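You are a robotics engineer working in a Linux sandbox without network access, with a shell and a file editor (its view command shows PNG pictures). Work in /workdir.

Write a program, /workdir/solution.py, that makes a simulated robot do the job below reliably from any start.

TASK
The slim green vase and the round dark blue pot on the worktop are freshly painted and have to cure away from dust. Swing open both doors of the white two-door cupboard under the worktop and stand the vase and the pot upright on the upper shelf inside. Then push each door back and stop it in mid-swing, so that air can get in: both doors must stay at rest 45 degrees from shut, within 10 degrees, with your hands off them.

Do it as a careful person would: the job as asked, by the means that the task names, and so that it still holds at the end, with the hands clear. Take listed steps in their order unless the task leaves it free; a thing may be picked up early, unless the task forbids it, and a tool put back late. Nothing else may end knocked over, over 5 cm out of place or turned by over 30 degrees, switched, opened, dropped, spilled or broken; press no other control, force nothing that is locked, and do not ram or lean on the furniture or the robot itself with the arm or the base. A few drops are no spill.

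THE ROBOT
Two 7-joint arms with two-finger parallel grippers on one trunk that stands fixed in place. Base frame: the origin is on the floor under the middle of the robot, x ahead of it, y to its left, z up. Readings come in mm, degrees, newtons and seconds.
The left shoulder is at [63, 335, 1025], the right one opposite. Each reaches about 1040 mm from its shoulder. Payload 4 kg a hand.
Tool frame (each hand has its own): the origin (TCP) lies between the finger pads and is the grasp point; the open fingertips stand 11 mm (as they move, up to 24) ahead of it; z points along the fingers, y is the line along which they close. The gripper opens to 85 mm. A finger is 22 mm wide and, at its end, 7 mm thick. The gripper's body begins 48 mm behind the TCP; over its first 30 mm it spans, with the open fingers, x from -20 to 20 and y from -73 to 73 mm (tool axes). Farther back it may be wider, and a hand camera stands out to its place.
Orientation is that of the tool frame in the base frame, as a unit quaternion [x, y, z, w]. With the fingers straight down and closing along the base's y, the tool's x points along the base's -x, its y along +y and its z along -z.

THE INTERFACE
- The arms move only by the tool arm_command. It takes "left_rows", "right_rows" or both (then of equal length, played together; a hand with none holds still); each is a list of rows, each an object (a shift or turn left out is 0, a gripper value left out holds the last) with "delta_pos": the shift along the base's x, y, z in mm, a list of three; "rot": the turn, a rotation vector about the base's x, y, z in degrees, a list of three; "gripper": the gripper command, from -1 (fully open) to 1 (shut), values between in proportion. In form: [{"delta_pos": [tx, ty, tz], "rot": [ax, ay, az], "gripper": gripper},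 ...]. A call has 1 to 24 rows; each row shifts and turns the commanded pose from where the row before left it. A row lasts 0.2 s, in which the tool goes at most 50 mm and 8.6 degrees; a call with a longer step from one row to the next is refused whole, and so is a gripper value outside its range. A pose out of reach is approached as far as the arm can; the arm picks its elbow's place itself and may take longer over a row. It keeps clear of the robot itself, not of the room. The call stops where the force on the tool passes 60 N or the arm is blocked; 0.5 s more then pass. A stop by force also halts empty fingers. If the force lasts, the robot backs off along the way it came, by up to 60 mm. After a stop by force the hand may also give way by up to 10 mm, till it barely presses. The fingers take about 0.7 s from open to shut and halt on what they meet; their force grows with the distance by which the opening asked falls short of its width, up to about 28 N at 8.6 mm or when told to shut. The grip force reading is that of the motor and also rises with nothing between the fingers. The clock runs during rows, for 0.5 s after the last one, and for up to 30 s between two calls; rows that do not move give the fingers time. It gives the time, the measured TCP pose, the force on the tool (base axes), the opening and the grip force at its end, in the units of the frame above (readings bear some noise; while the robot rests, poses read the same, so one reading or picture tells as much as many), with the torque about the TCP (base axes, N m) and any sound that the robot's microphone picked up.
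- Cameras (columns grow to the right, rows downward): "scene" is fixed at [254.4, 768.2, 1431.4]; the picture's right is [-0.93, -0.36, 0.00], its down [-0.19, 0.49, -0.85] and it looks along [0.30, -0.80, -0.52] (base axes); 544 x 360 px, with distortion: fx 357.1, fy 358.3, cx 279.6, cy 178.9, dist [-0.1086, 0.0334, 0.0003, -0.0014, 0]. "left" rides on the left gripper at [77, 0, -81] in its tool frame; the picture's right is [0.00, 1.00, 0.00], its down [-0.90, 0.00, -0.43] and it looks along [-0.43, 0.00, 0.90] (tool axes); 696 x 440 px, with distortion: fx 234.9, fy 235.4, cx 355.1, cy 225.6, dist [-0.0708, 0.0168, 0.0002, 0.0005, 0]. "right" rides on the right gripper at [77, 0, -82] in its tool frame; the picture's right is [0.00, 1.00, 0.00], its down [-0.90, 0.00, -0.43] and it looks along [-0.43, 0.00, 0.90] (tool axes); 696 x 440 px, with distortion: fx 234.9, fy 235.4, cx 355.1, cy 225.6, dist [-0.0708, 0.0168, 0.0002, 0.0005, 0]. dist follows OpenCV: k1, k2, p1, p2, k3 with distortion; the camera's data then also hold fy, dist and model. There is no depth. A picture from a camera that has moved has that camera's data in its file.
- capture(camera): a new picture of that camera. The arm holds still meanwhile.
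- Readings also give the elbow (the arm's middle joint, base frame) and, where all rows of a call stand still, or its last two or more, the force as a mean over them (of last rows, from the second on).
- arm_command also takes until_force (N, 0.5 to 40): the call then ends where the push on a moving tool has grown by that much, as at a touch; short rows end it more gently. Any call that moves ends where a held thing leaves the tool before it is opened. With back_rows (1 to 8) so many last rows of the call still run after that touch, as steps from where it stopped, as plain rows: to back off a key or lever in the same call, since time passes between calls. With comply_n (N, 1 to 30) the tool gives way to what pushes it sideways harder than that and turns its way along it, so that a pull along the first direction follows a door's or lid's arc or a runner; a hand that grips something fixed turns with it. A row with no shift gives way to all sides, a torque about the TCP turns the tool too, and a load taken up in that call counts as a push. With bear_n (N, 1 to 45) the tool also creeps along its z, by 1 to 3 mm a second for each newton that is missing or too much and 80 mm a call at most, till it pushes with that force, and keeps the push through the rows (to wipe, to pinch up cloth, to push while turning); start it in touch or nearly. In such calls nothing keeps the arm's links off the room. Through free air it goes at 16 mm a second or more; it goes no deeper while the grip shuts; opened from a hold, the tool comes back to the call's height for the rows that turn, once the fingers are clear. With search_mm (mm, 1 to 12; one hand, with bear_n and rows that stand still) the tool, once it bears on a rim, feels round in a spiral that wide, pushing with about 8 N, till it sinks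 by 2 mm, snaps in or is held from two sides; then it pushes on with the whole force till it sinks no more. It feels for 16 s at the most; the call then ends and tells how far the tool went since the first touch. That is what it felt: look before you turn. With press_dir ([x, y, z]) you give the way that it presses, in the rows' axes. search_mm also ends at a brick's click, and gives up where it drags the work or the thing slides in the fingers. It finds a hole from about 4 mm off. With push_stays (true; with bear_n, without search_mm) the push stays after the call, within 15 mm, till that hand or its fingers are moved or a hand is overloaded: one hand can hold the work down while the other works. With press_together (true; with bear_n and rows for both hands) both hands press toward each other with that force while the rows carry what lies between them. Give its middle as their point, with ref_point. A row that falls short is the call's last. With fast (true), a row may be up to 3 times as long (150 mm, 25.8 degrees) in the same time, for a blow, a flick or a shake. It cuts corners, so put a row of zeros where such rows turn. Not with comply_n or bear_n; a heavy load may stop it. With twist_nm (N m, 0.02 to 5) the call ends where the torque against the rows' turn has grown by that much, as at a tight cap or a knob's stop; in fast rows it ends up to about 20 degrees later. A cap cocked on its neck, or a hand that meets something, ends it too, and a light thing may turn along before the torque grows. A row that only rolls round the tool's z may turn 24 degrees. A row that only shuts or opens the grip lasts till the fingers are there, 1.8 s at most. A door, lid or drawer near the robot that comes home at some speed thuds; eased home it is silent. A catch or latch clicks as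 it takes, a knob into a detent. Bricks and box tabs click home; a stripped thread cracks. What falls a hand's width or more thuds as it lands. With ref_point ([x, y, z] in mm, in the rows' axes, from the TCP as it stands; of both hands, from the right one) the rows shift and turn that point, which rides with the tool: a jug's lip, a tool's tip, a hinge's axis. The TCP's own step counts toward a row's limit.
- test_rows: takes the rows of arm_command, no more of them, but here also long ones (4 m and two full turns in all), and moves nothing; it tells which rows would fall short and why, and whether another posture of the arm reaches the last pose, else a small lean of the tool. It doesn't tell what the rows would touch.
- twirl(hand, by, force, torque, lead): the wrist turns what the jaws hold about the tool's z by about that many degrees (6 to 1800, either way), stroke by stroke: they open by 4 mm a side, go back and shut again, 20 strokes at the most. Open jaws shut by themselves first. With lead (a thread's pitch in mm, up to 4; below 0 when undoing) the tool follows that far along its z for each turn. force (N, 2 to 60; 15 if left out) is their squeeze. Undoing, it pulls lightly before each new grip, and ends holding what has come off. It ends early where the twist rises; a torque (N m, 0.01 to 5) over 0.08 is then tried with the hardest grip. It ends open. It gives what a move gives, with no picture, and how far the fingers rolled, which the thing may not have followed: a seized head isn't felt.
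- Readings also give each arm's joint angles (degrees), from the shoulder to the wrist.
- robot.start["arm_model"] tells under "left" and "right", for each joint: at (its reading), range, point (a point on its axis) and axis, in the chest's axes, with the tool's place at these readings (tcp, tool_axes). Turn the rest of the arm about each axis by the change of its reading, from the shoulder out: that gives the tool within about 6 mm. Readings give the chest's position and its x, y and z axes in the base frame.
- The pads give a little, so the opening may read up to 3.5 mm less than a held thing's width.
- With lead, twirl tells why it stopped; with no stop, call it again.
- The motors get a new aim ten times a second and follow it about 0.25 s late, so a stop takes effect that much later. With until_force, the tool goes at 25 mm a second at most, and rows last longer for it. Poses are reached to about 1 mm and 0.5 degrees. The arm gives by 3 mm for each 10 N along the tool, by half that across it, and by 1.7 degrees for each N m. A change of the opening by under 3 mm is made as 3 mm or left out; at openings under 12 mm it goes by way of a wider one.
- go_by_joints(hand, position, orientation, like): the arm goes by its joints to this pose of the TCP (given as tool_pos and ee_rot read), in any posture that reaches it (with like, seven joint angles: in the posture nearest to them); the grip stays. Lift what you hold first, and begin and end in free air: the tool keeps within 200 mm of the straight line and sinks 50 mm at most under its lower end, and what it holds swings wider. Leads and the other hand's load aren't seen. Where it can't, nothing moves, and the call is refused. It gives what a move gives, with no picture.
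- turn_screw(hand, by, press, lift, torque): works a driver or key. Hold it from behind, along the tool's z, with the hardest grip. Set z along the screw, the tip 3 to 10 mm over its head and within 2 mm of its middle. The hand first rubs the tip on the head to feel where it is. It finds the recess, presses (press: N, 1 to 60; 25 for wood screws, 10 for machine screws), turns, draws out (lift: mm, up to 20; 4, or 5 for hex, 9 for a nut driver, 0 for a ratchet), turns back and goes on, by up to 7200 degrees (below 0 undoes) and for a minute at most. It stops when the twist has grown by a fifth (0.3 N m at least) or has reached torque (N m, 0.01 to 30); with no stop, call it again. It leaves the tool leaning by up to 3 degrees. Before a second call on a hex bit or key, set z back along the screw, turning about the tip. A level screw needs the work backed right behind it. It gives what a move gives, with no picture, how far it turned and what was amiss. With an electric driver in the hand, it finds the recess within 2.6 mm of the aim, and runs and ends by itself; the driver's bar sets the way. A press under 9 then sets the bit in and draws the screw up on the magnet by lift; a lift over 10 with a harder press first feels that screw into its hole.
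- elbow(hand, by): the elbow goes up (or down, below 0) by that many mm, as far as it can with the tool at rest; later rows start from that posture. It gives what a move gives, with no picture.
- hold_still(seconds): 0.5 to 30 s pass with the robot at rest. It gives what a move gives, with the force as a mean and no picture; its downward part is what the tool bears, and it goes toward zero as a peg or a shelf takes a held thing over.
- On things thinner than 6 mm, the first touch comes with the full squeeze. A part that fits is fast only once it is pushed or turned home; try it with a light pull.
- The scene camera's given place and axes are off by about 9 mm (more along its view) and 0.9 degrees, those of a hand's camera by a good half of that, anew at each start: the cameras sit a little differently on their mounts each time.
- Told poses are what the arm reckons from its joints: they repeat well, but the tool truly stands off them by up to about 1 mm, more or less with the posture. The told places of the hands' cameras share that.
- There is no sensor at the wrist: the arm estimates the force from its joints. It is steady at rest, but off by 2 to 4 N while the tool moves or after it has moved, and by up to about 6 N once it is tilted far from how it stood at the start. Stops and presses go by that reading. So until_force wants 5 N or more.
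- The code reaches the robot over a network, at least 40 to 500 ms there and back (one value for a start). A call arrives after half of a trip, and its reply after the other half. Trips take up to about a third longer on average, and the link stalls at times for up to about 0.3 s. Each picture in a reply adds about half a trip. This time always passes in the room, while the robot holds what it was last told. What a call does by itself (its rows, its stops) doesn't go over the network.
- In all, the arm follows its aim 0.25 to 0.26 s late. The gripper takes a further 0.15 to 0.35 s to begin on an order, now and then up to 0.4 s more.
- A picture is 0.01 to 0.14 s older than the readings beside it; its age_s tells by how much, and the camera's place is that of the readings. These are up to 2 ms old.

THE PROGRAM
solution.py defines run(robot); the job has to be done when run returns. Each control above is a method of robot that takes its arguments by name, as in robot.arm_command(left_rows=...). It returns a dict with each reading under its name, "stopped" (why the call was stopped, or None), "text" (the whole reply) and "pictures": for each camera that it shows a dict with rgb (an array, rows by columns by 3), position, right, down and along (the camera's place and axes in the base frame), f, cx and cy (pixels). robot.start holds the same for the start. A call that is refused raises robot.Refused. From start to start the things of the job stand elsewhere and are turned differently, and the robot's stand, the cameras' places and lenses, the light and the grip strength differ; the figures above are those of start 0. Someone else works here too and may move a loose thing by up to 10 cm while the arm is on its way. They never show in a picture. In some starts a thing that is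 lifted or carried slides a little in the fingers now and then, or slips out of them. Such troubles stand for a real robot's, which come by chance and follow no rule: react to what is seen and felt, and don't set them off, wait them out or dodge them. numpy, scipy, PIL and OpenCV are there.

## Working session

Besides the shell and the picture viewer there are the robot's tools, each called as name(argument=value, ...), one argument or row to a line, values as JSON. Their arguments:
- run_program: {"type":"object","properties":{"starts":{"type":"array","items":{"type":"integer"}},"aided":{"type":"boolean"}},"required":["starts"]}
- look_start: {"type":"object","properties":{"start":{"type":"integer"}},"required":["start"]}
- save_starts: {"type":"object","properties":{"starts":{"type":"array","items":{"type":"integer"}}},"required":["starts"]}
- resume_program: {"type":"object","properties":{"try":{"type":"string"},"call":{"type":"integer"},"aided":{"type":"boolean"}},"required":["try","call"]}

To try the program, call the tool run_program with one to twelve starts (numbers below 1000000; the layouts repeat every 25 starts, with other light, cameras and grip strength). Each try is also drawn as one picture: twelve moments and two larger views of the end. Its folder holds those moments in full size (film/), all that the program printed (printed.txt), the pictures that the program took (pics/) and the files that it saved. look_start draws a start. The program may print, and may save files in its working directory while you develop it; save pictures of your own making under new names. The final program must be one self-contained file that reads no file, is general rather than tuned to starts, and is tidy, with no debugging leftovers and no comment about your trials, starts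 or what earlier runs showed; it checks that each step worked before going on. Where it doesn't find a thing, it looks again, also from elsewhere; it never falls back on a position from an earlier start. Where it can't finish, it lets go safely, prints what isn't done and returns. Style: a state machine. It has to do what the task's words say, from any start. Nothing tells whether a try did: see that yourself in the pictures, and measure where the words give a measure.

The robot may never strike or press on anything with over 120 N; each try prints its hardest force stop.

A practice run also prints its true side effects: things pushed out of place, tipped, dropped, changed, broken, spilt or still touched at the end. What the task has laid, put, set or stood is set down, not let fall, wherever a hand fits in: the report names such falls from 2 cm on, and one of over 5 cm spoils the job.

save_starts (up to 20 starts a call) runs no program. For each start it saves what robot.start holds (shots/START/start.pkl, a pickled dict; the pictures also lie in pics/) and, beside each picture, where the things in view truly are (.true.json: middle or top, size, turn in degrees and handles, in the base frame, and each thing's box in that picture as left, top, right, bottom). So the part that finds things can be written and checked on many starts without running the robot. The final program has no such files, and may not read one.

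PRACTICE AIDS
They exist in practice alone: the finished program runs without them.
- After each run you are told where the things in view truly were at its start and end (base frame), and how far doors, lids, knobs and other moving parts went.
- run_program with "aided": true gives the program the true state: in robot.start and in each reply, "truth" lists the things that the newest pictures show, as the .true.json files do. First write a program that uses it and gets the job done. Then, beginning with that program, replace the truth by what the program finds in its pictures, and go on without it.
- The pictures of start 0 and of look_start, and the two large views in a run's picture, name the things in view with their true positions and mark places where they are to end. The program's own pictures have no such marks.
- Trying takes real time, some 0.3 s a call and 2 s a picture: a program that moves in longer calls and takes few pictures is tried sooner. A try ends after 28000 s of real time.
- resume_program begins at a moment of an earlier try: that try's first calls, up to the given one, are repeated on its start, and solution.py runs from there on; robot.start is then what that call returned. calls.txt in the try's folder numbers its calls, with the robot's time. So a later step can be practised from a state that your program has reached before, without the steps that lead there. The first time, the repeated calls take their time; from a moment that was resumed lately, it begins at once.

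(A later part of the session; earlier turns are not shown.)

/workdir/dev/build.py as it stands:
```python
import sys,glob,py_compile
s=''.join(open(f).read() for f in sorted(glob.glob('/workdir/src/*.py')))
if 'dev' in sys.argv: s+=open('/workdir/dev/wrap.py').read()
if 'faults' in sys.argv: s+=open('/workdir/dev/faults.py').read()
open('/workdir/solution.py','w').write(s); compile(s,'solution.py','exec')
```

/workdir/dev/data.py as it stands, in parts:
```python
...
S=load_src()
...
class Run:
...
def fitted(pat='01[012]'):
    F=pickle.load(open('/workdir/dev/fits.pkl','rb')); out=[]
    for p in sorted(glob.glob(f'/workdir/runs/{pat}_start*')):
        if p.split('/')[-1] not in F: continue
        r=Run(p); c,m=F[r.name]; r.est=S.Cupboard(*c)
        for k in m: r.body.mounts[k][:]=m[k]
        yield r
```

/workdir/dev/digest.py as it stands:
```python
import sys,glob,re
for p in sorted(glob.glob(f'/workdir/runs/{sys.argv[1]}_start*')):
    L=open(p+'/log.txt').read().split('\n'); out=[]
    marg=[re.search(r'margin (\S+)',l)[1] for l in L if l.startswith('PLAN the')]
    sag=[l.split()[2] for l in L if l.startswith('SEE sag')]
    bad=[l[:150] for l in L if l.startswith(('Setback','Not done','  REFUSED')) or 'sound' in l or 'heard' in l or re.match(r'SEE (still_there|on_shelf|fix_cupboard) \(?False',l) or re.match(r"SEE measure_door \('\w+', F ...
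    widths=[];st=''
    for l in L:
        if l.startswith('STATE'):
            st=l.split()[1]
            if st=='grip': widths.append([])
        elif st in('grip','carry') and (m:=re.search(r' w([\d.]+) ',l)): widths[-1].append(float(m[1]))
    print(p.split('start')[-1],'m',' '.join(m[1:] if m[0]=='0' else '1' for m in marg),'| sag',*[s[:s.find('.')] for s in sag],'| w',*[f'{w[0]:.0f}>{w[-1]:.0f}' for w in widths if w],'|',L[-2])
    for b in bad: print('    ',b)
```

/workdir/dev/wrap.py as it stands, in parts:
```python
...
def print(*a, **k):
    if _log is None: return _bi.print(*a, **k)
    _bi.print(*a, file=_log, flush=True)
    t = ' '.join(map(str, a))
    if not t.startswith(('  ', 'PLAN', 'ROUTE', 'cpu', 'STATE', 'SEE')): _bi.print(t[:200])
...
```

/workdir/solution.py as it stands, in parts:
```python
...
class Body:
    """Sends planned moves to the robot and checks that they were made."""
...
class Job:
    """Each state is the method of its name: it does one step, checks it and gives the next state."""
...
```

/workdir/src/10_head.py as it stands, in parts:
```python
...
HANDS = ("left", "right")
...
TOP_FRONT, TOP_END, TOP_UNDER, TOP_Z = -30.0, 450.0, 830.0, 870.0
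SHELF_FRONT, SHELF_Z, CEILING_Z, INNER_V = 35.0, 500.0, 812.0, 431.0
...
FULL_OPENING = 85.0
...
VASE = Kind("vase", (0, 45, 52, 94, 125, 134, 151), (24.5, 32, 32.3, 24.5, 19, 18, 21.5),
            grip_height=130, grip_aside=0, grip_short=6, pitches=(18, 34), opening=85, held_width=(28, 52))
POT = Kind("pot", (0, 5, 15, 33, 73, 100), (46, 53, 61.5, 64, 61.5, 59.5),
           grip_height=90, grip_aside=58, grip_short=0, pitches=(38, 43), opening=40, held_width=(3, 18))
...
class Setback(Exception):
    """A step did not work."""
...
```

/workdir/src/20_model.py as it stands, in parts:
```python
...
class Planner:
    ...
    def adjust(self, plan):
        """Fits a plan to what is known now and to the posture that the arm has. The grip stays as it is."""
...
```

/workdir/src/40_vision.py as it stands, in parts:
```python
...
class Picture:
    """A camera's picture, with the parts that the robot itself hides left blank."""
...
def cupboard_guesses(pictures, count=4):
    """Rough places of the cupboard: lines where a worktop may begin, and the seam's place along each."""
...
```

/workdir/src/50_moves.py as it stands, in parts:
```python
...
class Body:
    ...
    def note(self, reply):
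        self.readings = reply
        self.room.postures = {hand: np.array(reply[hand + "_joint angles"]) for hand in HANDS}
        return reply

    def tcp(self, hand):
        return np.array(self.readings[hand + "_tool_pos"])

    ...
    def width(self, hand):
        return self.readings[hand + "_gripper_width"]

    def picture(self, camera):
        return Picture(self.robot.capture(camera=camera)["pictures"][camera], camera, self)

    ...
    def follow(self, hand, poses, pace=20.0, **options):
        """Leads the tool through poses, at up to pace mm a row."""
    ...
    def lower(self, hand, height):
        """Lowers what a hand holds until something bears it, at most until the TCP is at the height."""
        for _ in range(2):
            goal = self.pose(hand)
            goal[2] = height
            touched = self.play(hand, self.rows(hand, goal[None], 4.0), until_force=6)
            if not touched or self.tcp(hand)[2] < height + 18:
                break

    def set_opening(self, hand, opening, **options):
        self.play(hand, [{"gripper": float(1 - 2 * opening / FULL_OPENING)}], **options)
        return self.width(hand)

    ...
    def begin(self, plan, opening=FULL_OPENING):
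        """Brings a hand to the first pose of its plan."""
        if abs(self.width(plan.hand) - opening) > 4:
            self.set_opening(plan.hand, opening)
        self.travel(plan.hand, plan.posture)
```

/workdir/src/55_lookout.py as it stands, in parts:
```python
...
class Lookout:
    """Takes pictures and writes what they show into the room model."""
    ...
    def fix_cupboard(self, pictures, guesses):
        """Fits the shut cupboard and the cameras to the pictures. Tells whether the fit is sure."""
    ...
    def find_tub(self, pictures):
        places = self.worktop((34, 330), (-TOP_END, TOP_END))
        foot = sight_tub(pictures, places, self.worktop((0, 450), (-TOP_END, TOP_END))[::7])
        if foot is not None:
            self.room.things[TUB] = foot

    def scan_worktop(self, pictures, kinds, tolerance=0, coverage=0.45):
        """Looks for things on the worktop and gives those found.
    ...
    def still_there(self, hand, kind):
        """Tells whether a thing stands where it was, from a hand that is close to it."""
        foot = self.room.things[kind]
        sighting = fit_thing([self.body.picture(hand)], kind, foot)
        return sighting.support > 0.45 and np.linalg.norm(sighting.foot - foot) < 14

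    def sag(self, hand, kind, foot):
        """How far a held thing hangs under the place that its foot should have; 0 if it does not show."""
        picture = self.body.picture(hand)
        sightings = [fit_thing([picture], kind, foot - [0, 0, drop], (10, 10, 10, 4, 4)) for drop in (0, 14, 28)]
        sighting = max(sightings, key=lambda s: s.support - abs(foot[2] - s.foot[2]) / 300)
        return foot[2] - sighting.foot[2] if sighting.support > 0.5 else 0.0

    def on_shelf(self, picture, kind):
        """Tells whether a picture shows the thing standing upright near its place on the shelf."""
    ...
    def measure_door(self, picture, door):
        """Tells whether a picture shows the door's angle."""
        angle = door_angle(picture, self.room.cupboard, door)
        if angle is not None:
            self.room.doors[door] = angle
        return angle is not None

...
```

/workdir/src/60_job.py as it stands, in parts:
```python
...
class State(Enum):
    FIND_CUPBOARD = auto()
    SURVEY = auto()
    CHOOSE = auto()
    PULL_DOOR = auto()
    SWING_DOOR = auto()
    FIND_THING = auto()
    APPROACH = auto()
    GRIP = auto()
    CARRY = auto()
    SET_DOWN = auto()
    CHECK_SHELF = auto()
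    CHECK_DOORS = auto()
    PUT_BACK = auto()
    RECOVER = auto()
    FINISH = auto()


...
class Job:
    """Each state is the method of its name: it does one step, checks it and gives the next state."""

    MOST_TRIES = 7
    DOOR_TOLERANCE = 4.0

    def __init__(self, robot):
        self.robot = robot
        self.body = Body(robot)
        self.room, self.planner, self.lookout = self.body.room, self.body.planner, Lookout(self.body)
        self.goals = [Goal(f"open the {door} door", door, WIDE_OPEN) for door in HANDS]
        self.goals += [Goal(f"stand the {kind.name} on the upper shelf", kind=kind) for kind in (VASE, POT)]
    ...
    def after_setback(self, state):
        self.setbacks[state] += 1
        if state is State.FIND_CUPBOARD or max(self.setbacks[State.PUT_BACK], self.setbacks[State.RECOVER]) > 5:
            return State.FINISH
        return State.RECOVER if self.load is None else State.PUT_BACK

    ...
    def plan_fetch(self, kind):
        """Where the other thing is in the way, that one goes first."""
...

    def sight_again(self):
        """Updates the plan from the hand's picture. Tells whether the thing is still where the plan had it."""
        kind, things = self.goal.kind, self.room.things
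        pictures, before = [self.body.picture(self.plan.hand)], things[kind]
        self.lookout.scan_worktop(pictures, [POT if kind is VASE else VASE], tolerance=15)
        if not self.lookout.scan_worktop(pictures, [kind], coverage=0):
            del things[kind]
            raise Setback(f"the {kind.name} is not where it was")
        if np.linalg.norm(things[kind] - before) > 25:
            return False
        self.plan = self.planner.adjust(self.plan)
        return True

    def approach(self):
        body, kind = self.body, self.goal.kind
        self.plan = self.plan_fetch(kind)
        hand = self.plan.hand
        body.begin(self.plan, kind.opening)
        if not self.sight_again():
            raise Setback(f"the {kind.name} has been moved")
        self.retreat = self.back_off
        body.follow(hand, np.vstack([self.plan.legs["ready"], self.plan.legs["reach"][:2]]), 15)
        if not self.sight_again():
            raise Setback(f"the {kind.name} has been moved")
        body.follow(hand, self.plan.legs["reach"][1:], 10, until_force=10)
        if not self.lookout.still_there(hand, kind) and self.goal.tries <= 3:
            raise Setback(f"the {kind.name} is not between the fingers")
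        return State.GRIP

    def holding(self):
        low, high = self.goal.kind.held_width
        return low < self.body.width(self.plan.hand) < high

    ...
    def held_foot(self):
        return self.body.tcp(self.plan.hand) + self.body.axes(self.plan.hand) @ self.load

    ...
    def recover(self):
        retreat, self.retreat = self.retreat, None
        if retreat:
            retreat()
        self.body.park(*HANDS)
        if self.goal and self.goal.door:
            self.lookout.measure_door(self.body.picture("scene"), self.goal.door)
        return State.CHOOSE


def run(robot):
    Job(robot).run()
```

View /tmp/m.png

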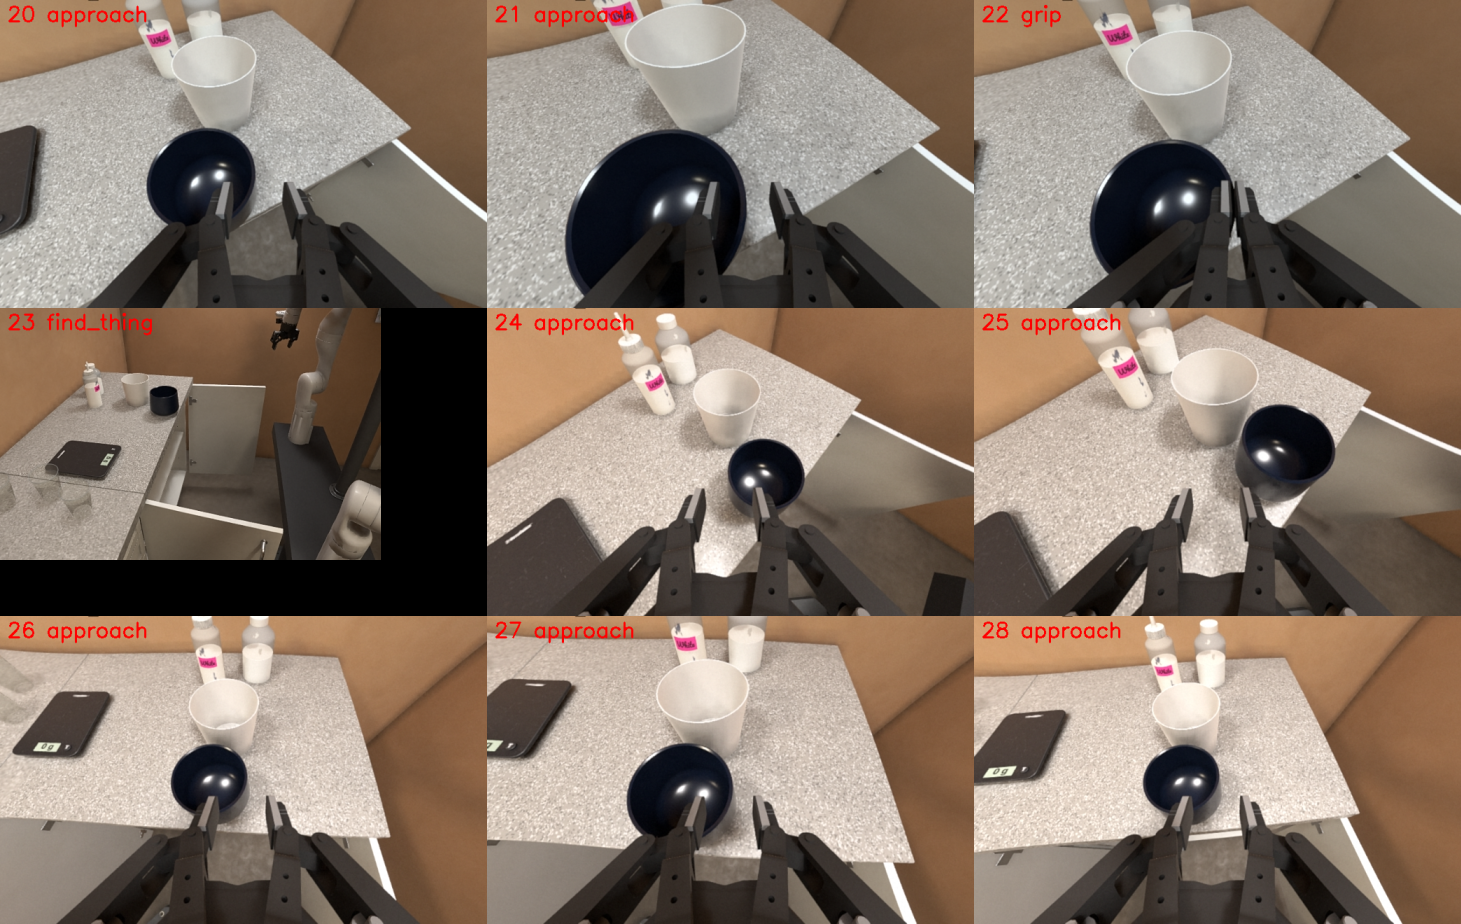

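```bash
cd /workdir && python3 - <<'E'
def sub(f,a,b,n=1):
    s=open(f).read(); assert s.count(a)==n,(f,a,s.count(a)); open(f,'w').write(s.replace(a,b))
f='src/60_job.py'
sub(f,'''    RECOVER = auto()
''','''    RECOVER = auto()
    GIVE_UP = auto()
''')
sub(f,'''        if state is State.FIND_CUPBOARD or max(self.setbacks[State.PUT_BACK], self.setbacks[State.RECOVER]) > 5:
            return State.FINISH
''','''        if state in (State.FIND_CUPBOARD, State.GIVE_UP):
            return State.FINISH
        if max(self.setbacks[State.PUT_BACK], self.setbacks[State.RECOVER]) > 5:
            return State.GIVE_UP
''')
sub(f,'''            self.lookout.measure_door(self.body.picture("scene"), self.goal.door)
        return State.CHOOSE
''','''            self.lookout.measure_door(self.body.picture("scene"), self.goal.door)
        return State.CHOOSE

    def give_up(self):
        """Opens the fingers where the arms are. A thing that is held is first lowered until something bears it."""
        body = self.body
        if self.load is not None and self.holding():
            hand, height = self.plan.hand, self.held_foot()[2]
            ground = TOP_Z if height > CEILING_Z else SHELF_Z
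            if not body.lower(hand, body.tcp(hand)[2] - height + ground - 10):
                raise Setback(f"nothing bears the {self.goal.kind.name}, so the hand keeps hold of it")
        for hand in HANDS:
            body.set_opening(hand, min(body.width(hand) + 35, FULL_OPENING))
        return State.FINISH
''')
sub(f,'MOST_TRIES = 7','MOST_TRIES = 8')
f='src/50_moves.py'
sub(f,'''        """Lowers what a hand holds until something bears it, at most until the TCP is at the height."""
''','''        """Lowers what a hand holds, at most until the TCP is at the height. Tells whether something bears it."""
''')
sub(f,'''            if not touched or self.tcp(hand)[2] < height + 18:
                break
''','''            if not touched or self.tcp(hand)[2] < height + 18:
                break
        return bool(touched)
''')
E
cat > dev/t_black.py <<'E'
import sys,warnings,traceback; sys.path.insert(0,'/workdir/dev')
from data import *
r=Run('/workdir/runs/018_start127'); r.body.room.cupboard=r.cup
L=S.Lookout(r.body); rng=np.random.default_rng(0)
for name,fill in (('black',lambda s:np.zeros(s,np.uint8)),('white',lambda s:np.full(s,255,np.uint8)),('noise',lambda s:rng.integers(0,255,s,dtype=np.uint8))):
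    def pic(i):
        sh=r.shots[i]; p=dict(sh['pic']); p['rgb']=fill((360,544,3) if sh['cam']=='scene' else (440,696,3)); r.body.note(sh['readings']); return S.Picture(p,sh['cam'],r.body)
    r.body.picture=lambda cam: pic(15)
    tests=dict(cup=lambda:L.fix_cupboard([pic(0),pic(1),pic(2)],S.cupboard_guesses([pic(0),pic(1),pic(2)])),
      scan=lambda:L.scan_worktop([pic(3),pic(4),pic(5)],(S.VASE,S.POT)), tub=lambda:L.find_tub([pic(3),pic(4)]),
      door=lambda:L.measure_door(pic(8),'left'), sag=lambda:L.sag('left',S.VASE,np.array([870,-138,870.])))
    def shelf():
        r.body.room.things[S.POT]=np.array([779,-510,500.]); x=L.on_shelf(pic(len(r.shots)-8),S.POT); y=L.still_there('left',S.POT); r.body.room.things.clear(); return x,y
    tests['shelf']=shelf
    for k,t in tests.items():
        try: print(name,k,t(),{k.name:v for k,v in r.body.room.things.items()}); r.body.room.things.clear()
        except Exception as e: print(name,k,'EXC',repr(e)); traceback.print_exc(limit=-2)
E
python3 dev/t_black.py; cat dev/faults.py
```

```text
black cup False {}
black scan [] {}
black tub None {}
black door False {}
black sag 0.0 {}
black shelf (False, np.False_) {}
white cup False {}
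white scan [] {}
white tub None {}
white door False {}
white sag 0.0 {}
white shelf (False, np.False_) {}
noise cup False {}
noise scan [] {}
noise tub None {}
noise door False {}
noise sag 5.214212109889218 {}
noise shelf (False, np.False_) {}


# ================= dev fault injection
_F = set(); _used = set()
def _hit(code, key=''):
    if code in _F and (code, key) not in _used:
        _used.add((code, key)); print('SEE INJECT', code, key); return True
_J = {}
_init = Job.__init__
def _i(self, robot):
    _init(self, robot); _J['j'] = self
    n = int(abs(robot.start['pictures']['scene']['f']) * 1000) % len(_SETS)
    import re as _re
    m = _re.search(r'start(\d+)', _os.getcwd())
    if m: n = int(m[1]) % len(_SETS)
    _F.update(_SETS[n]); print('faults', _SETS[n])
Job.__init__ = _i
_SETS = ['ABDEHI', 'CFJ', 'GK', 'LE']
def _wrap(cls, name, g):
    f = getattr(cls, name); setattr(cls, name, lambda self, *a, **k: g(f, self, *a, **k))
_wrap(Lookout, 'fix_cupboard', lambda f, s, *a: False if _hit('A', 1) or _hit('A', 2) else f(s, *a))
_wrap(Lookout, 'on_shelf', lambda f, s, p, k: False if _hit('H', k.name) else f(s, p, k))
_wrap(Lookout, 'sag', lambda f, s, h, k, foot: 20 if _hit('E', k.name) else f(s, h, k, foot))
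def _md(f, s, p, door):
    if _J['j'].robot.state == 'check_doors' and _hit('I', door): return False
    return f(s, p, door)
_wrap(Lookout, 'measure_door', _md)
def _scan(f, s, pics, kinds, **k):
    j = _J['j']
    if j.robot.state == 'find_thing' and _hit('J', j.goal.kind.name):
        s.room.things.pop(j.goal.kind); return []
    return f(s, pics, kinds, **k)
_wrap(Lookout, 'scan_worktop', _scan)
def _so(f, s, hand, o, **k):
    w = f(s, hand, o, **k)
    return 0 if 'comply_n' in k and _hit('B') else w
_wrap(Body, 'set_opening', _so)
def _fo(f, s, hand, poses, pace=20., **k):
    j = _J['j']; st = j.robot.state; P = np.atleast_2d(poses); key = j.goal.text if j.goal else ''
    if st == 'pull_door' and len(P) == 8 and _hit('C', key) or st == 'swing_door' and len(P) > 6 and _hit('D', key):
        f(s, hand, P[:len(P) // 2], pace); raise Setback('injected')
    if st == 'carry' and len(P) == 9 and _hit('F', key) or st == 'carry' and len(P) == 8 and _hit('G', key):
        f(s, hand, P[:-1], pace); raise Setback('injected')
    if st == 'grip' and _hit('K', key) or st == 'carry' and len(P) == 8 and _hit('L', key):
        f(s, hand, P if len(P) == 1 else P[:-1], pace); s.set_opening(hand, j.goal.kind.held_width[1] + 4); s.set_opening(hand, 0); return
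    return f(s, hand, poses, pace, **k)
_wrap(Body, 'follow', _fo)sol:880: RuntimeWarning: invalid value encountered in divide
```

```bash
cd /workdir && python3 dev/build.py && sed -n 878,881p solution.py && cp dev/faults.py dev/faults_all.py && cat > dev/faults.py <<'E'


# ================= dev fault injection
_J = {}
_init = Job.__init__
def _i(self, robot):
    _init(self, robot); _J['j'] = self
Job.__init__ = _i
_f0 = Body.follow
def _fo(s, hand, poses, pace=20., **k):
    j = _J['j']; st = j.robot.state; P = np.atleast_2d(poses)
    if st == 'put_back': raise Setback('injected')
    if st == 'carry' and len(P) == 8:
        _f0(s, hand, P[:-1], pace); raise Setback('injected')
    return _f0(s, hand, poses, pace, **k)
Body.follow = _fo
E
python3 dev/build.py dev faults
```

```text
        speckle = np.nan_to_num(mean_seen(picture.at(picture.blanked(grain), ground).clip(0, 0.03), 0), nan=0.01)
        pale = ((red + 0.45) / 0.2).clip(0, 1) * ((0.3 - red + blue) / 0.1).clip(0, 1)
        return picture.blanked(pale * ((0.8 - grain / speckle) / 0.4).clip(0, 1))
    dark = ((-red - 0.5) / 0.4).clip(0, 1)
```

run_program(
  starts=[5],
  aided=true,
)

```text
start 5: the program ran to its end; ended at 193 s after 84 calls; force stops 0; side effects: none; picture: runs/020_start5/film.png
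truly, at the start (base frame, mm): left paint cupboard door middle [757.0, 253.0, 490.0], turned to 0.0 degrees (shut 0.0, open 108.0); right paint cupboard door middle [757.0, -195.0, 490.0], turned to 0.0 degrees (shut 0.0, open 108.0); poured vase middle [779.0, -145.0, 945.0], turned 175.0 degrees; marbled pot middle [793.0, 104.0, 920.0], turned -67.0 degrees
truly, at the end (base frame, mm): left paint cupboard door middle [524.0, 494.0, 490.0], turned to 96.6 degrees (shut 0.0, open 108.0); right paint cupboard door middle [524.0, -434.0, 490.0], turned to 96.0 degrees (shut 0.0, open 108.0); poured vase middle [851.0, -152.0, 575.0], turned 176.0 degrees; top paint cupboard shelf top [1030.0, 29.0, 500.0], turned -90.0 degrees; marbled pot middle [793.0, 104.0, 920.0], turned -67.0 degrees; rinse tub middle [930.0, -144.0, 930.0], turned 0.0 degrees; white squeeze bottle middle [1120.0, -20.0, 955.0], turned -90.0 degrees
truly, parts that move: left paint cupboard door turns from 0 (shut) to 108 (open) degrees: 0 at the start, 0 to 96.6 on the way, 96.6 at the end; right paint cupboard door turns from 0 (shut) to 108 (open) degrees: 0 at the start, 0 to 96 on the way, 96 at the end; kitchen scale tare button slides from 0 (shut) to 2 (open) mm: -0 at the start, -0 to -0 on the way, -0 at the end
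Setback in CARRY: injected
Setback in PUT_BACK: injected
Setback in PUT_BACK: injected
Setback in PUT_BACK: injected
Setback in PUT_BACK: injected
Setback in PUT_BACK: injected
Setback in PUT_BACK: injected
Not done: stand the vase on the upper shelf; stand the pot on the upper shelf; leave the left door at 45 degrees; leave the right door at 45 degrees
```

```bash
cd /workdir && sed -i 's|grain / speckle)|grain / (speckle + 1e-6))|' src/42_things.py && python3 dev/build.py dev
```

```text
(no output)
```

run_program(
  starts=[212,213,214,215,216,217,218,219,220,221,222,223],
)

```text
start 212: the program ran to its end; ended at 378 s after 148 calls; force stops 0; side effects: none; picture: runs/021_start212/film.png
truly, at the start (base frame, mm): left paint cupboard door middle [707.0, 303.0, 490.0], turned to 0.0 degrees (shut 0.0, open 108.0); right paint cupboard door middle [707.0, -145.0, 490.0], turned to 0.0 degrees (shut 0.0, open 108.0); poured vase middle [719.0, -244.0, 945.0], turned -114.0 degrees; marbled pot middle [800.0, 79.0, 920.0], turned 0.0 degrees
truly, at the end (base frame, mm): left paint cupboard door middle [548.0, 361.0, 490.0], turned to 44.3 degrees (shut 0.0, open 108.0); right paint cupboard door middle [546.0, -205.0, 490.0], turned to 45.0 degrees (shut 0.0, open 108.0); poured vase middle [832.0, 47.0, 575.0], turned -116.0 degrees; marbled pot middle [822.0, 257.0, 550.0], turned 3.0 degrees
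truly, parts that move: left paint cupboard door turns from 0 (shut) to 108 (open) degrees: 0 at the start, 0 to 97 on the way, 44.3 at the end; right paint cupboard door turns from 0 (shut) to 108 (open) degrees: 0 at the start, 0 to 95.2 on the way, 45 at the end; kitchen scale tare button slides from 0 (shut) to 2 (open) mm: -0 at the start, -0 to -0 on the way, -0 at the end
The left door stands at 44.2 degrees.
The right door stands at 44.5 degrees.
The job is done.

start 213: the program ran to its end; ended at 386 s after 156 calls; force stops 0; side effects: none; picture: runs/021_start213/film.png
truly, at the start (base frame, mm): left paint cupboard door middle [604.0, 325.0, 490.0], turned to 0.0 degrees (shut 0.0, open 108.0); right paint cupboard door middle [921.0, 8.0, 490.0], turned to 0.0 degrees (shut 0.0, open 108.0); poured vase middle [873.0, 355.0, 945.0], turned -8.0 degrees; marbled pot middle [713.0, 267.0, 920.0], turned 104.0 degrees
truly, at the end (base frame, mm): left paint cupboard door middle [448.0, 253.0, 490.0], turned to 44.8 degrees (shut 0.0, open 108.0); right paint cupboard door middle [849.0, -150.0, 490.0], turned to 45.5 degrees (shut 0.0, open 108.0); poured vase middle [715.0, 394.0, 575.0], turned -7.0 degrees; top paint cupboard shelf top [955.0, 360.0, 500.0], turned -45.0 degrees; marbled pot middle [811.0, 289.0, 550.0], turned 104.0 degrees; sponge middle [177.0, 912.0, 886.0]; mixing cup middle [453.0, 636.0, 917.0], turned 45.0 degrees
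truly, parts that move: left paint cupboard door turns from 0 (shut) to 108 (open) degrees: 0 at the start, 0 to 79.2 on the way, 44.8 at the end; right paint cupboard door turns from 0 (shut) to 108 (open) degrees: 0 at the start, 0 to 96.3 on the way, 45.5 at the end; top supply chest drawer slides from 0 (shut) to 445 (open) mm: 0 at the start, 0 to 0 on the way, 0 at the end; kitchen scale tare button slides from 0 (shut) to 2 (open) mm: -0 at the start, -0 to -0 on the way, -0 at the end
The left door stands at 44.8 degrees.
The right door stands at 45.2 degrees.
The job is done.

start 214: the program ran to its end; ended at 461 s after 178 calls; force stops 0; side effects: none; picture: runs/021_start214/film.png
truly, at the start (base frame, mm): left paint cupboard door middle [657.0, 403.0, 490.0], turned to 0.0 degrees (shut 0.0, open 108.0); right paint cupboard door middle [657.0, -45.0, 490.0], turned to 0.0 degrees (shut 0.0, open 108.0); poured vase middle [858.0, -28.0, 945.0], turned 71.0 degrees; marbled pot middle [750.0, 128.0, 920.0], turned 0.0 degrees
truly, at the end (base frame, mm): left paint cupboard door middle [497.0, 461.0, 490.0], turned to 44.4 degrees (shut 0.0, open 108.0); right paint cupboard door middle [494.0, -106.0, 490.0], turned to 45.7 degrees (shut 0.0, open 108.0); poured vase middle [774.0, -63.0, 575.0], turned 63.0 degrees; marbled pot middle [769.0, 76.0, 550.0], turned 20.0 degrees
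truly, parts that move: left paint cupboard door turns from 0 (shut) to 108 (open) degrees: 0 at the start, 0 to 96.4 on the way, 44.4 at the end; right paint cupboard door turns from 0 (shut) to 108 (open) degrees: 0 at the start, 0 to 96 on the way, 45.7 at the end; kitchen scale tare button slides from 0 (shut) to 2 (open) mm: -0 at the start, -0 to -0 on the way, -0 at the end; top supply chest drawer slides from 0 (shut) to 445 (open) mm: 0 at the start, 0 to 0 on the way, 0 at the end
Setback in APPROACH: the pot has been moved
Setback in APPROACH: the pot has been moved
The left door stands at 44.5 degrees.
The right door stands at 45.8 degrees.
The job is done.

start 215: the program ran to its end; ended at 401 s after 155 calls; force stops 0; side effects: none; picture: runs/021_start215/film.png
truly, at the start (base frame, mm): left paint cupboard door middle [707.0, 253.0, 490.0], turned to 0.0 degrees (shut 0.0, open 108.0); right paint cupboard door middle [707.0, -195.0, 490.0], turned to 0.0 degrees (shut 0.0, open 108.0); poured vase middle [713.0, -228.0, 945.0], turned 168.0 degrees; marbled pot middle [850.0, -58.0, 920.0], turned 49.0 degrees
truly, at the end (base frame, mm): left paint cupboard door middle [547.0, 311.0, 490.0], turned to 44.5 degrees (shut 0.0, open 108.0); right paint cupboard door middle [545.0, -255.0, 490.0], turned to 45.3 degrees (shut 0.0, open 108.0); poured vase middle [835.0, 5.0, 575.0], turned -172.0 degrees; marbled pot middle [831.0, 185.0, 550.0], turned 34.0 degrees
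truly, parts that move: left paint cupboard door turns from 0 (shut) to 108 (open) degrees: 0 at the start, 0 to 96.7 on the way, 44.5 at the end; right paint cupboard door turns from 0 (shut) to 108 (open) degrees: 0 at the start, 0 to 96.1 on the way, 45.3 at the end; kitchen scale tare button slides from 0 (shut) to 2 (open) mm: -0 at the start, -0 to -0 on the way, -0 at the end
The left door stands at 44.2 degrees.
The right door stands at 45.2 degrees.
The job is done.

start 216: the program ran to its end; ended at 409 s after 160 calls; force stops 0; side effects: none; picture: runs/021_start216/film.png
truly, at the start (base frame, mm): left paint cupboard door middle [707.0, 253.0, 490.0], turned to 0.0 degrees (shut 0.0, open 108.0); right paint cupboard door middle [707.0, -195.0, 490.0], turned to 0.0 degrees (shut 0.0, open 108.0); poured vase middle [737.0, 14.0, 945.0], turned 65.0 degrees; marbled pot middle [769.0, 151.0, 920.0], turned -94.0 degrees
truly, at the end (base frame, mm): left paint cupboard door middle [547.0, 312.0, 490.0], turned to 44.6 degrees (shut 0.0, open 108.0); right paint cupboard door middle [545.0, -256.0, 490.0], turned to 45.3 degrees (shut 0.0, open 108.0); poured vase middle [831.0, -71.0, 575.0], turned 98.0 degrees; marbled pot middle [826.0, 64.0, 550.0], turned -84.0 degrees
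truly, parts that move: left paint cupboard door turns from 0 (shut) to 108 (open) degrees: 0 at the start, 0 to 96.7 on the way, 44.6 at the end; right paint cupboard door turns from 0 (shut) to 108 (open) degrees: 0 at the start, 0 to 95.6 on the way, 45.3 at the end; kitchen scale tare button slides from 0 (shut) to 2 (open) mm: -0 at the start, -0 to -0 on the way, -0 at the end
Setback in APPROACH: the pot has been moved
The left door stands at 44.0 degrees.
The right door stands at 45.0 degrees.
The job is done.

start 217: the program ran to its end; ended at 366 s after 151 calls; force stops 0; side effects: none; picture: runs/021_start217/film.png
truly, at the start (base frame, mm): left paint cupboard door middle [657.0, 403.0, 490.0], turned to 0.0 degrees (shut 0.0, open 108.0); right paint cupboard door middle [657.0, -45.0, 490.0], turned to 0.0 degrees (shut 0.0, open 108.0); poured vase middle [894.0, 111.0, 945.0], turned 37.0 degrees; marbled pot middle [729.0, 74.0, 920.0], turned -25.0 degrees; rinse tub middle [830.0, -162.0, 930.0], turned 0.0 degrees; kitchen scale tare button middle [784.0, 233.0, 889.0], slid to -0.0 (shut 0.0, open 2.0)
truly, at the end (base frame, mm): left paint cupboard door middle [498.0, 461.0, 490.0], turned to 44.3 degrees (shut 0.0, open 108.0); right paint cupboard door middle [494.0, -106.0, 490.0], turned to 45.5 degrees (shut 0.0, open 108.0); poured vase middle [773.0, 55.0, 575.0], turned 93.0 degrees; marbled pot middle [780.0, -109.0, 550.0], turned -10.0 degrees
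truly, parts that move: left paint cupboard door turns from 0 (shut) to 108 (open) degrees: 0 at the start, 0 to 96.2 on the way, 44.3 at the end; right paint cupboard door turns from 0 (shut) to 108 (open) degrees: 0 at the start, 0 to 96.6 on the way, 45.5 at the end; kitchen scale tare button slides from 0 (shut) to 2 (open) mm: -0 at the start, -0 to -0 on the way, -0 at the end; top supply chest drawer slides from 0 (shut) to 445 (open) mm: 0 at the start, 0 to 0 on the way, 0 at the end
The left door stands at 44.2 degrees.
The right door stands at 45.5 degrees.
The job is done.

start 218: the program ran to its end; ended at 399 s after 148 calls; force stops 0; side effects: none; picture: runs/021_start218/film.png
truly, at the start (base frame, mm): left paint cupboard door middle [707.0, 253.0, 490.0], turned to 0.0 degrees (shut 0.0, open 108.0); right paint cupboard door middle [707.0, -195.0, 490.0], turned to 0.0 degrees (shut 0.0, open 108.0); poured vase middle [784.0, -193.0, 945.0], turned 128.0 degrees; marbled pot middle [816.0, 37.0, 920.0], turned 35.0 degrees
truly, at the end (base frame, mm): left paint cupboard door middle [546.0, 312.0, 490.0], turned to 44.8 degrees (shut 0.0, open 108.0); right paint cupboard door middle [545.0, -255.0, 490.0], turned to 45.1 degrees (shut 0.0, open 108.0); poured vase middle [835.0, -57.0, 575.0], turned 115.0 degrees; marbled pot middle [828.0, -231.0, 550.0], turned 42.0 degrees
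truly, parts that move: left paint cupboard door turns from 0 (shut) to 108 (open) degrees: 0 at the start, 0 to 96.9 on the way, 44.8 at the end; right paint cupboard door turns from 0 (shut) to 108 (open) degrees: 0 at the start, 0 to 96.5 on the way, 45.1 at the end; kitchen scale tare button slides from 0 (shut) to 2 (open) mm: -0 at the start, -0 to -0 on the way, -0 at the end
The left door stands at 44.5 degrees.
The right door stands at 45.2 degrees.
The job is done.

start 219: the program ran to its end; ended at 375 s after 158 calls; force stops 0; side effects: none; picture: runs/021_start219/film.png
truly, at the start (base frame, mm): left paint cupboard door middle [657.0, 103.0, 490.0], turned to 0.0 degrees (shut 0.0, open 108.0); right paint cupboard door middle [657.0, -345.0, 490.0], turned to 0.0 degrees (shut 0.0, open 108.0); poured vase middle [877.0, -156.0, 945.0], turned -9.0 degrees; marbled pot middle [683.0, -117.0, 920.0], turned 101.0 degrees
truly, at the end (base frame, mm): left paint cupboard door middle [497.0, 161.0, 490.0], turned to 44.4 degrees (shut 0.0, open 108.0); right paint cupboard door middle [495.0, -406.0, 490.0], turned to 45.4 degrees (shut 0.0, open 108.0); poured vase middle [778.0, 72.0, 575.0], turned -19.0 degrees; marbled pot middle [780.0, -124.0, 550.0], turned 136.0 degrees
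truly, parts that move: left paint cupboard door turns from 0 (shut) to 108 (open) degrees: 0 at the start, 0 to 97.1 on the way, 44.4 at the end; right paint cupboard door turns from 0 (shut) to 108 (open) degrees: 0 at the start, 0 to 96 on the way, 45.4 at the end; top supply chest drawer slides from 0 (shut) to 445 (open) mm: 0 at the start, 0 to 0 on the way, 0 at the end; second supply chest drawer slides from 0 (shut) to 445 (open) mm: 0 at the start, 0 to 0 on the way, 0 at the end; third supply chest drawer slides from 0 (shut) to 445 (open) mm: 0 at the start, 0 to 0 on the way, 0 at the end; kitchen scale tare button slides from 0 (shut) to 2 (open) mm: -0 at the start, -0 to -0 on the way, -0 at the end
The left door stands at 44.0 degrees.
The right door stands at 45.2 degrees.
The job is done.

start 220: the program ran to its end; ended at 361 s after 154 calls; force stops 0; side effects: none; picture: runs/021_start220/film.png
truly, at the start (base frame, mm): left paint cupboard door middle [707.0, 253.0, 490.0], turned to 0.0 degrees (shut 0.0, open 108.0); right paint cupboard door middle [707.0, -195.0, 490.0], turned to 0.0 degrees (shut 0.0, open 108.0); poured vase middle [764.0, 22.0, 945.0], turned 125.0 degrees; marbled pot middle [800.0, 178.0, 920.0], turned 0.0 degrees
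truly, at the end (base frame, mm): left paint cupboard door middle [547.0, 312.0, 490.0], turned to 44.6 degrees (shut 0.0, open 108.0); right paint cupboard door middle [547.0, -254.0, 490.0], turned to 44.7 degrees (shut 0.0, open 108.0); poured vase middle [837.0, -50.0, 575.0], turned 159.0 degrees; top paint cupboard shelf top [980.0, 29.0, 500.0], turned -90.0 degrees; marbled pot middle [819.0, 99.0, 550.0], turned 15.0 degrees
truly, parts that move: left paint cupboard door turns from 0 (shut) to 108 (open) degrees: 0 at the start, 0 to 96.6 on the way, 44.6 at the end; right paint cupboard door turns from 0 (shut) to 108 (open) degrees: 0 at the start, 0 to 96.6 on the way, 44.7 at the end; kitchen scale tare button slides from 0 (shut) to 2 (open) mm: -0 at the start, -0 to -0 on the way, -0 at the end
The left door stands at 44.5 degrees.
The right door stands at 44.5 degrees.
The job is done.

start 221: the program ran to its end; ended at 386 s after 148 calls; force stops 0; side effects: none; picture: runs/021_start221/film.png
truly, at the start (base frame, mm): left paint cupboard door middle [707.0, 353.0, 490.0], turned to 0.0 degrees (shut 0.0, open 108.0); right paint cupboard door middle [707.0, -95.0, 490.0], turned to 0.0 degrees (shut 0.0, open 108.0); poured vase middle [946.0, 279.0, 945.0], turned -42.0 degrees; marbled pot middle [765.0, 254.0, 920.0], turned -93.0 degrees
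truly, at the end (base frame, mm): left paint cupboard door middle [547.0, 412.0, 490.0], turned to 44.7 degrees (shut 0.0, open 108.0); right paint cupboard door middle [546.0, -154.0, 490.0], turned to 44.8 degrees (shut 0.0, open 108.0); poured vase middle [830.0, -126.0, 575.0], turned -8.0 degrees; marbled pot middle [828.0, 48.0, 550.0], turned -87.0 degrees
truly, parts that move: left paint cupboard door turns from 0 (shut) to 108 (open) degrees: 0 at the start, 0 to 96.9 on the way, 44.7 at the end; right paint cupboard door turns from 0 (shut) to 108 (open) degrees: 0 at the start, 0 to 96 on the way, 44.8 at the end; kitchen scale tare button slides from 0 (shut) to 2 (open) mm: -0 at the start, -0 to -0 on the way, -0 at the end; top supply chest drawer slides from 0 (shut) to 445 (open) mm: 0 at the start, 0 to 0 on the way, 0 at the end
The left door stands at 44.5 degrees.
The right door stands at 44.5 degrees.
The job is done.

start 222: the program ran to its end; ended at 427 s after 151 calls; force stops 0; side effects: none; picture: runs/021_start222/film.png
truly, at the start (base frame, mm): left paint cupboard door middle [707.0, 253.0, 490.0], turned to 0.0 degrees (shut 0.0, open 108.0); right paint cupboard door middle [707.0, -195.0, 490.0], turned to 0.0 degrees (shut 0.0, open 108.0); poured vase middle [835.0, -181.0, 945.0], turned 2.0 degrees; marbled pot middle [872.0, -51.0, 920.0], turned -164.0 degrees
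truly, at the end (base frame, mm): left paint cupboard door middle [547.0, 311.0, 490.0], turned to 44.5 degrees (shut 0.0, open 108.0); right paint cupboard door middle [544.0, -256.0, 490.0], turned to 45.6 degrees (shut 0.0, open 108.0); poured vase middle [837.0, -70.0, 575.0], turned 3.0 degrees; marbled pot middle [820.0, 129.0, 550.0], turned -135.0 degrees
truly, parts that move: left paint cupboard door turns from 0 (shut) to 108 (open) degrees: 0 at the start, 0 to 96.5 on the way, 44.5 at the end; right paint cupboard door turns from 0 (shut) to 108 (open) degrees: 0 at the start, 0 to 96.7 on the way, 45.6 at the end; kitchen scale tare button slides from 0 (shut) to 2 (open) mm: -0 at the start, -0 to -0 on the way, -0 at the end; top supply chest drawer slides from 0 (shut) to 445 (open) mm: 0 at the start, 0 to 0 on the way, 0 at the end; second supply chest drawer slides from 0 (shut) to 445 (open) mm: 0 at the start, 0 to 0 on the way, 0 at the end
The left door stands at 44.2 degrees.
The right door stands at 45.5 degrees.
The job is done.

start 223: the program ran to its end; ended at 397 s after 152 calls; force stops 0; side effects: none; picture: runs/021_start223/film.png
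truly, at the start (base frame, mm): left paint cupboard door middle [657.0, 503.0, 490.0], turned to 0.0 degrees (shut 0.0, open 108.0); right paint cupboard door middle [657.0, 55.0, 490.0], turned to 0.0 degrees (shut 0.0, open 108.0); poured vase middle [727.0, 263.0, 945.0], turned -142.0 degrees; marbled pot middle [889.0, 146.0, 920.0], turned 66.0 degrees
truly, at the end (base frame, mm): left paint cupboard door middle [496.0, 562.0, 490.0], turned to 44.8 degrees (shut 0.0, open 108.0); right paint cupboard door middle [494.0, -6.0, 490.0], turned to 45.6 degrees (shut 0.0, open 108.0); poured vase middle [776.0, 83.0, 575.0], turned -155.0 degrees; top paint cupboard shelf top [930.0, 279.0, 500.0], turned -90.0 degrees; marbled pot middle [775.0, 529.0, 550.0], turned 115.0 degrees
truly, parts that move: left paint cupboard door turns from 0 (shut) to 108 (open) degrees: 0 at the start, 0 to 97 on the way, 44.8 at the end; right paint cupboard door turns from 0 (shut) to 108 (open) degrees: 0 at the start, 0 to 95.3 on the way, 45.6 at the end; kitchen scale tare button slides from 0 (shut) to 2 (open) mm: -0 at the start, -0 to -0 on the way, -0 at the end; top supply chest drawer slides from 0 (shut) to 445 (open) mm: 0 at the start, 0 to 0 on the way, 0 at the end; second supply chest drawer slides from 0 (shut) to 445 (open) mm: 0 at the start, 0 to 0 on the way, 0 at the end
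The left door stands at 44.2 degrees.
The right door stands at 45.5 degrees.
The job is done.
```

```bash
cd /workdir; python3 dev/digest.py 021; for s in 214 216; do echo == $s; awk '/STATE find_thing stand the pot/{f=1} /STATE grip stand the pot/{f=0} f' runs/021_start$s/log.txt | grep -v -e go_by -e 'scan_worktop (\[\]' | sed -e "s/'tub': array([^)]*),//; s/'vase': array([^)]*),//" | cut -c1-150; done
```

```text
212 m 1 1 1 1 .83 .74 1 1 | sag 2 1 -1 3 | w 40>40 11>11 | cpu 68
213 m 1 .95 1 .69 .60 .82 .91 .85 | sag 1 2 0 5 | w 41>41 11>8 | cpu 65
214 m 1 1 1 1 .88 .73 .76 .74 1 1 | sag -3 -0 -1 6 | w 40>40 11>11 | cpu 102
     Setback in APPROACH: the pot has been moved
     Setback in APPROACH: the pot has been moved
215 m 1 1 1 1 .88 .92 1 1 | sag -2 -0 2 5 | w 41>41 11>8 | cpu 66
216 m 1 1 1 1 .85 .79 .87 1 1 | sag -0 0 5 5 | w 40>40 11>10 | cpu 78
     Setback in APPROACH: the pot has been moved
     SEE measure_door ('right', False, np.float64(45.25)) 0.0s
217 m 1 1 1 1 .81 .75 1 1 | sag -1 -3 0 3 | w 40>40 10>9 | cpu 59
218 m 1 1 1 1 .88 .79 1 1 | sag 0 -1 2 6 | w 40>40 10>8 | cpu 71
219 m 1 1 1 1 .62 .91 1 1 | sag 0 0 6 8 | w 41>41 12>8 | cpu 58
220 m 1 1 1 1 .79 .79 1 1 | sag -1 2 2 5 | w 41>41 11>11 | cpu 57
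     SEE measure_door ('left', False, np.float64(44.75)) 0.0s
     SEE measure_door ('right', False, np.float64(44.75)) 0.0s
221 m 1 1 1 1 .85 .82 1 1 | sag -0 0 -1 2 | w 40>40 11>8 | cpu 68
222 m 1 1 1 1 .88 .86 1 1 | sag 0 1 -1 0 | w 41>41 10>10 | cpu 67
223 m 1 1 1 1 .85 .81 1 1 | sag -1 1 3 5 | w 41>41 10>10 | cpu 96
     SEE measure_door ('right', False, np.float64(45.75)) 0.0s
== 214
STATE find_thing stand the pot on the upper shelf
  95 pic#18 scene
SEE scan_worktop (['pot'], {'pot': array([747.8, 126.7, 870. ]),  'vase': array([773.7, -64.8, 500. ])}) 0.2s
STATE approach stand the pot on the upper shelf
PLAN the pot left margin 0.73 merit 0.49 17.8s {'slant': 43, 'pitch': 38, 'lift': 41, 'out_u': -191, 'out_share': 0.4, 'shelf_u': 131, 'shelf_v': -33,
  96 t250 arm_c l [125.3 643.  988.8] F[-0.4  0.6 -0.1] w40.0 q[-60   5  15 113   5  62   8]  
  101 pic#19 left
SEE scan_worktop (['pot'], {'pot': array([749.1, 125.4, 870. ]),  'vase': array([773.7, -64.8, 500. ])}) 0.4s
PLAN adjust margin 0.73->0.84 in6:lower4/worktop=0.84
  102 t265 arm_c l [ 756.7   54.1 1017.7] F[ 0.6 -0.6  0.7] w40.0 q[  38   61  -10   33 -119  -85   90]  
  103 pic#20 left
SEE scan_worktop (['pot'], {'pot': array([732.9,  75.8, 870. ]),  'vase': array([773.7, -64.8, 500. ])}) 0.4s
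Setback in APPROACH: the pot has been moved
STATE recover stand the pot on the upper shelf
  104 t266 arm_c l [ 756.6   53.9 1018. ] F[ 0.5 -0.7  0.7] w40.0 q[  38   61  -10   33 -119  -85   90]  
  105 t268 arm_c l [ 723.5   23.4 1076. ] F[ 0.3 -0.5 -0.7] w40.0 q[  42   60  -11   26 -119  -92   94]  
STATE find_thing stand the pot on the upper shelf
STATE approach stand the pot on the upper shelf
PLAN the pot left margin 0.76 merit 0.59 16.4s {'slant': 11, 'pitch': 38, 'lift': 30, 'out_u': -129, 'out_share': 0.2, 'shelf_u': 127, 'shelf_v': 73, 
  114 pic#21 left
SEE scan_worktop (['pot'], {'pot': array([718.8,  40.1, 870. ]),  'vase': array([773.7, -64.8, 500. ])}) 0.3s
Setback in APPROACH: the pot has been moved
STATE recover stand the pot on the upper shelf
ROUTE left 2 0.4s
STATE find_thing stand the pot on the upper shelf
STATE approach stand the pot on the upper shelf
PLAN the pot right margin 0.74 merit 0.51 16.4s {'slant': 1.3, 'pitch': 38, 'lift': 47, 'out_u': -197, 'out_share': 0.6, 'shelf_u': 127, 'shelf_v': -2
  119 t335 arm_c r [ 144.3 -527.3 1013.6] F[-1.8 -0.3  0.2] w40.4 q[-65  -6 -14 120  12  73   8]  
  123 pic#22 right
SEE scan_worktop (['pot'], {'pot': array([718.9,  42.8, 870. ]),  'vase': array([773.7, -64.8, 500. ])}) 0.2s
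PLAN adjust margin 0.74->0.84 down8:lower4/plate=0.84 in6:lower5/worktop=0.87
  124 t348 arm_c r [ 673.4   99.6 1018.7] F[-1.1 -0.2 -1.6] w40.4 q[  37   44  -23   73 -104  -52   88]  
  125 pic#23 right
SEE scan_worktop (['pot'], {'pot': array([719.5,  43.5, 870. ]),  'vase': array([773.7, -64.8, 500. ])}) 0.2s
PLAN adjust margin 0.84->0.91 
  126 t354 arm_c r [718.2 101.5 961.1] F[-2.  -0.9  0.8] w40.4 q[  36   51  -20   69 -102  -47   86]  
  127 pic#24 right
SEE still_there True 0.1s
== 216
STATE find_thing stand the pot on the upper shelf
  89 pic#18 scene
SEE scan_worktop (['pot'], {'pot': array([770.8, 147.7, 870. ]),  'vase': array([829.8, -71.6, 500. ])}) 0.4s
STATE approach stand the pot on the upper shelf
PLAN the pot left margin 0.79 merit 0.61 11.9s {'slant': -25, 'pitch': 40, 'lift': 41, 'out_u': -148, 'out_share': 0.5, 'shelf_u': 126, 'shelf_v': 44,
  90 t236 arm_c l [ 128.   588.9 1016.9] F[ 0.7 -0.5  0.2] w40.3 q[-62  -7  16 118  -2  64   1]  
  93 pic#19 left
SEE scan_worktop (['pot'], {'pot': array([766. , 150.3, 870. ]),  'vase': array([829.8, -71.6, 500. ])}) 0.3s
PLAN adjust margin 0.79->0.80 in6:lower4/worktop=0.8 set0:lower4/worktop=0.89
  94 t246 arm_c l [ 703.1  116.4 1020.7] F[ 2.2 -1.9 -1.8] w40.3 q[  8  27  -9  99 -43   6  51]  
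  95 pic#20 left
SEE scan_worktop (['pot'], {'pot': array([757.9,  95.9, 870. ]),  'vase': array([829.8, -71.6, 500. ])}) 0.4s
Setback in APPROACH: the pot has been moved
STATE recover stand the pot on the upper shelf
  96 t247 arm_c l [ 702.9  116.6 1020.8] F[ 2.3 -1.9 -2. ] w40.3 q[  8  27  -9  99 -43   6  51]  
  97 t249 arm_c l [ 664.   134.7 1080.4] F[ 1.6 -0.4 -2.3] w40.3 q[ 14  17   0 101 -38  15  44]  
STATE find_thing stand the pot on the upper shelf
STATE approach stand the pot on the upper shelf
PLAN the pot right margin 0.87 merit 0.52 18.5s {'slant': 13, 'pitch': 38, 'lift': 94, 'out_u': -207, 'out_share': 0.2, 'shelf_u': 124, 'shelf_v': 41,
  100 t276 arm_c r [  89.3 -736.3 1155.8] F[1.  0.5 2.4] w40.3 q[-67 -10  11 103  12  56   8]  
  104 pic#21 right
SEE scan_worktop (['pot'], {'pot': array([758.7,  96.5, 870. ]),  'vase': array([829.8, -71.6, 500. ])}) 0.4s
PLAN adjust margin 0.87->0.89 in6:lower5/worktop=0.89
  105 t289 arm_c r [ 702.5  142.8 1018.6] F[ 1.5  2.  -0.6] w40.3 q[  35   46  -21   68 -109  -40  102]  
  106 pic#22 right
SEE scan_worktop (['pot'], {'pot': array([758.8,  97. , 870. ]),  'vase': array([829.8, -71.6, 500. ])}) 0.3s
PLAN adjust margin 0.89->0.89 in6:lower5/worktop=0.89
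  107 t295 arm_c r [746.3 153.3 960.7] F[1.  2.8 1.8] w40.3 q[  35   54  -19   61 -106  -38  102]  
  108 pic#23 right
SEE still_there True 0.1s
```

```bash
cd /workdir && python3 - <<'E'
f='src/60_job.py'; s=open(f).read()
a=s.index('    def sight_again(self):'); b=s.index('    def holding(self):')
s=s[:a]+'''    def sight_again(self):
        """Fits the plan to the hand's picture. A place that differs from the last one is confirmed by another."""
        kind, things = self.goal.kind, self.room.things
        planned = things[kind]
        for _ in range(3):
            pictures, before = [self.body.picture(self.plan.hand)], things[kind]
            self.lookout.scan_worktop(pictures, [POT if kind is VASE else VASE], tolerance=15)
            if not self.lookout.scan_worktop(pictures, [kind], coverage=0):
                del things[kind]
                raise Setback(f"the {kind.name} is not where it was")
            if np.linalg.norm(things[kind] - before) < 6:
                break
        if np.linalg.norm(things[kind] - planned) > 25:
            raise Setback(f"the {kind.name} stands elsewhere than planned")
        self.plan = self.planner.adjust(self.plan)

    def approach(self):
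        body, kind = self.body, self.goal.kind
        self.plan = self.plan_fetch(kind)
        hand = self.plan.hand
        body.begin(self.plan, kind.opening)
        self.sight_again()
        self.retreat = self.back_off
        body.follow(hand, np.vstack([self.plan.legs["ready"], self.plan.legs["reach"][:2]]), 15)
        self.sight_again()
        body.follow(hand, self.plan.legs["reach"][1:], 10, until_force=10)
        if not self.lookout.still_there(hand, kind) and self.goal.tries <= 3:
            raise Setback(f"the {kind.name} is not between the fingers")
        return State.GRIP

'''+s[b:]
open(f,'w').write(s)
E
python3 dev/build.py dev
```

```text
(no output)
```

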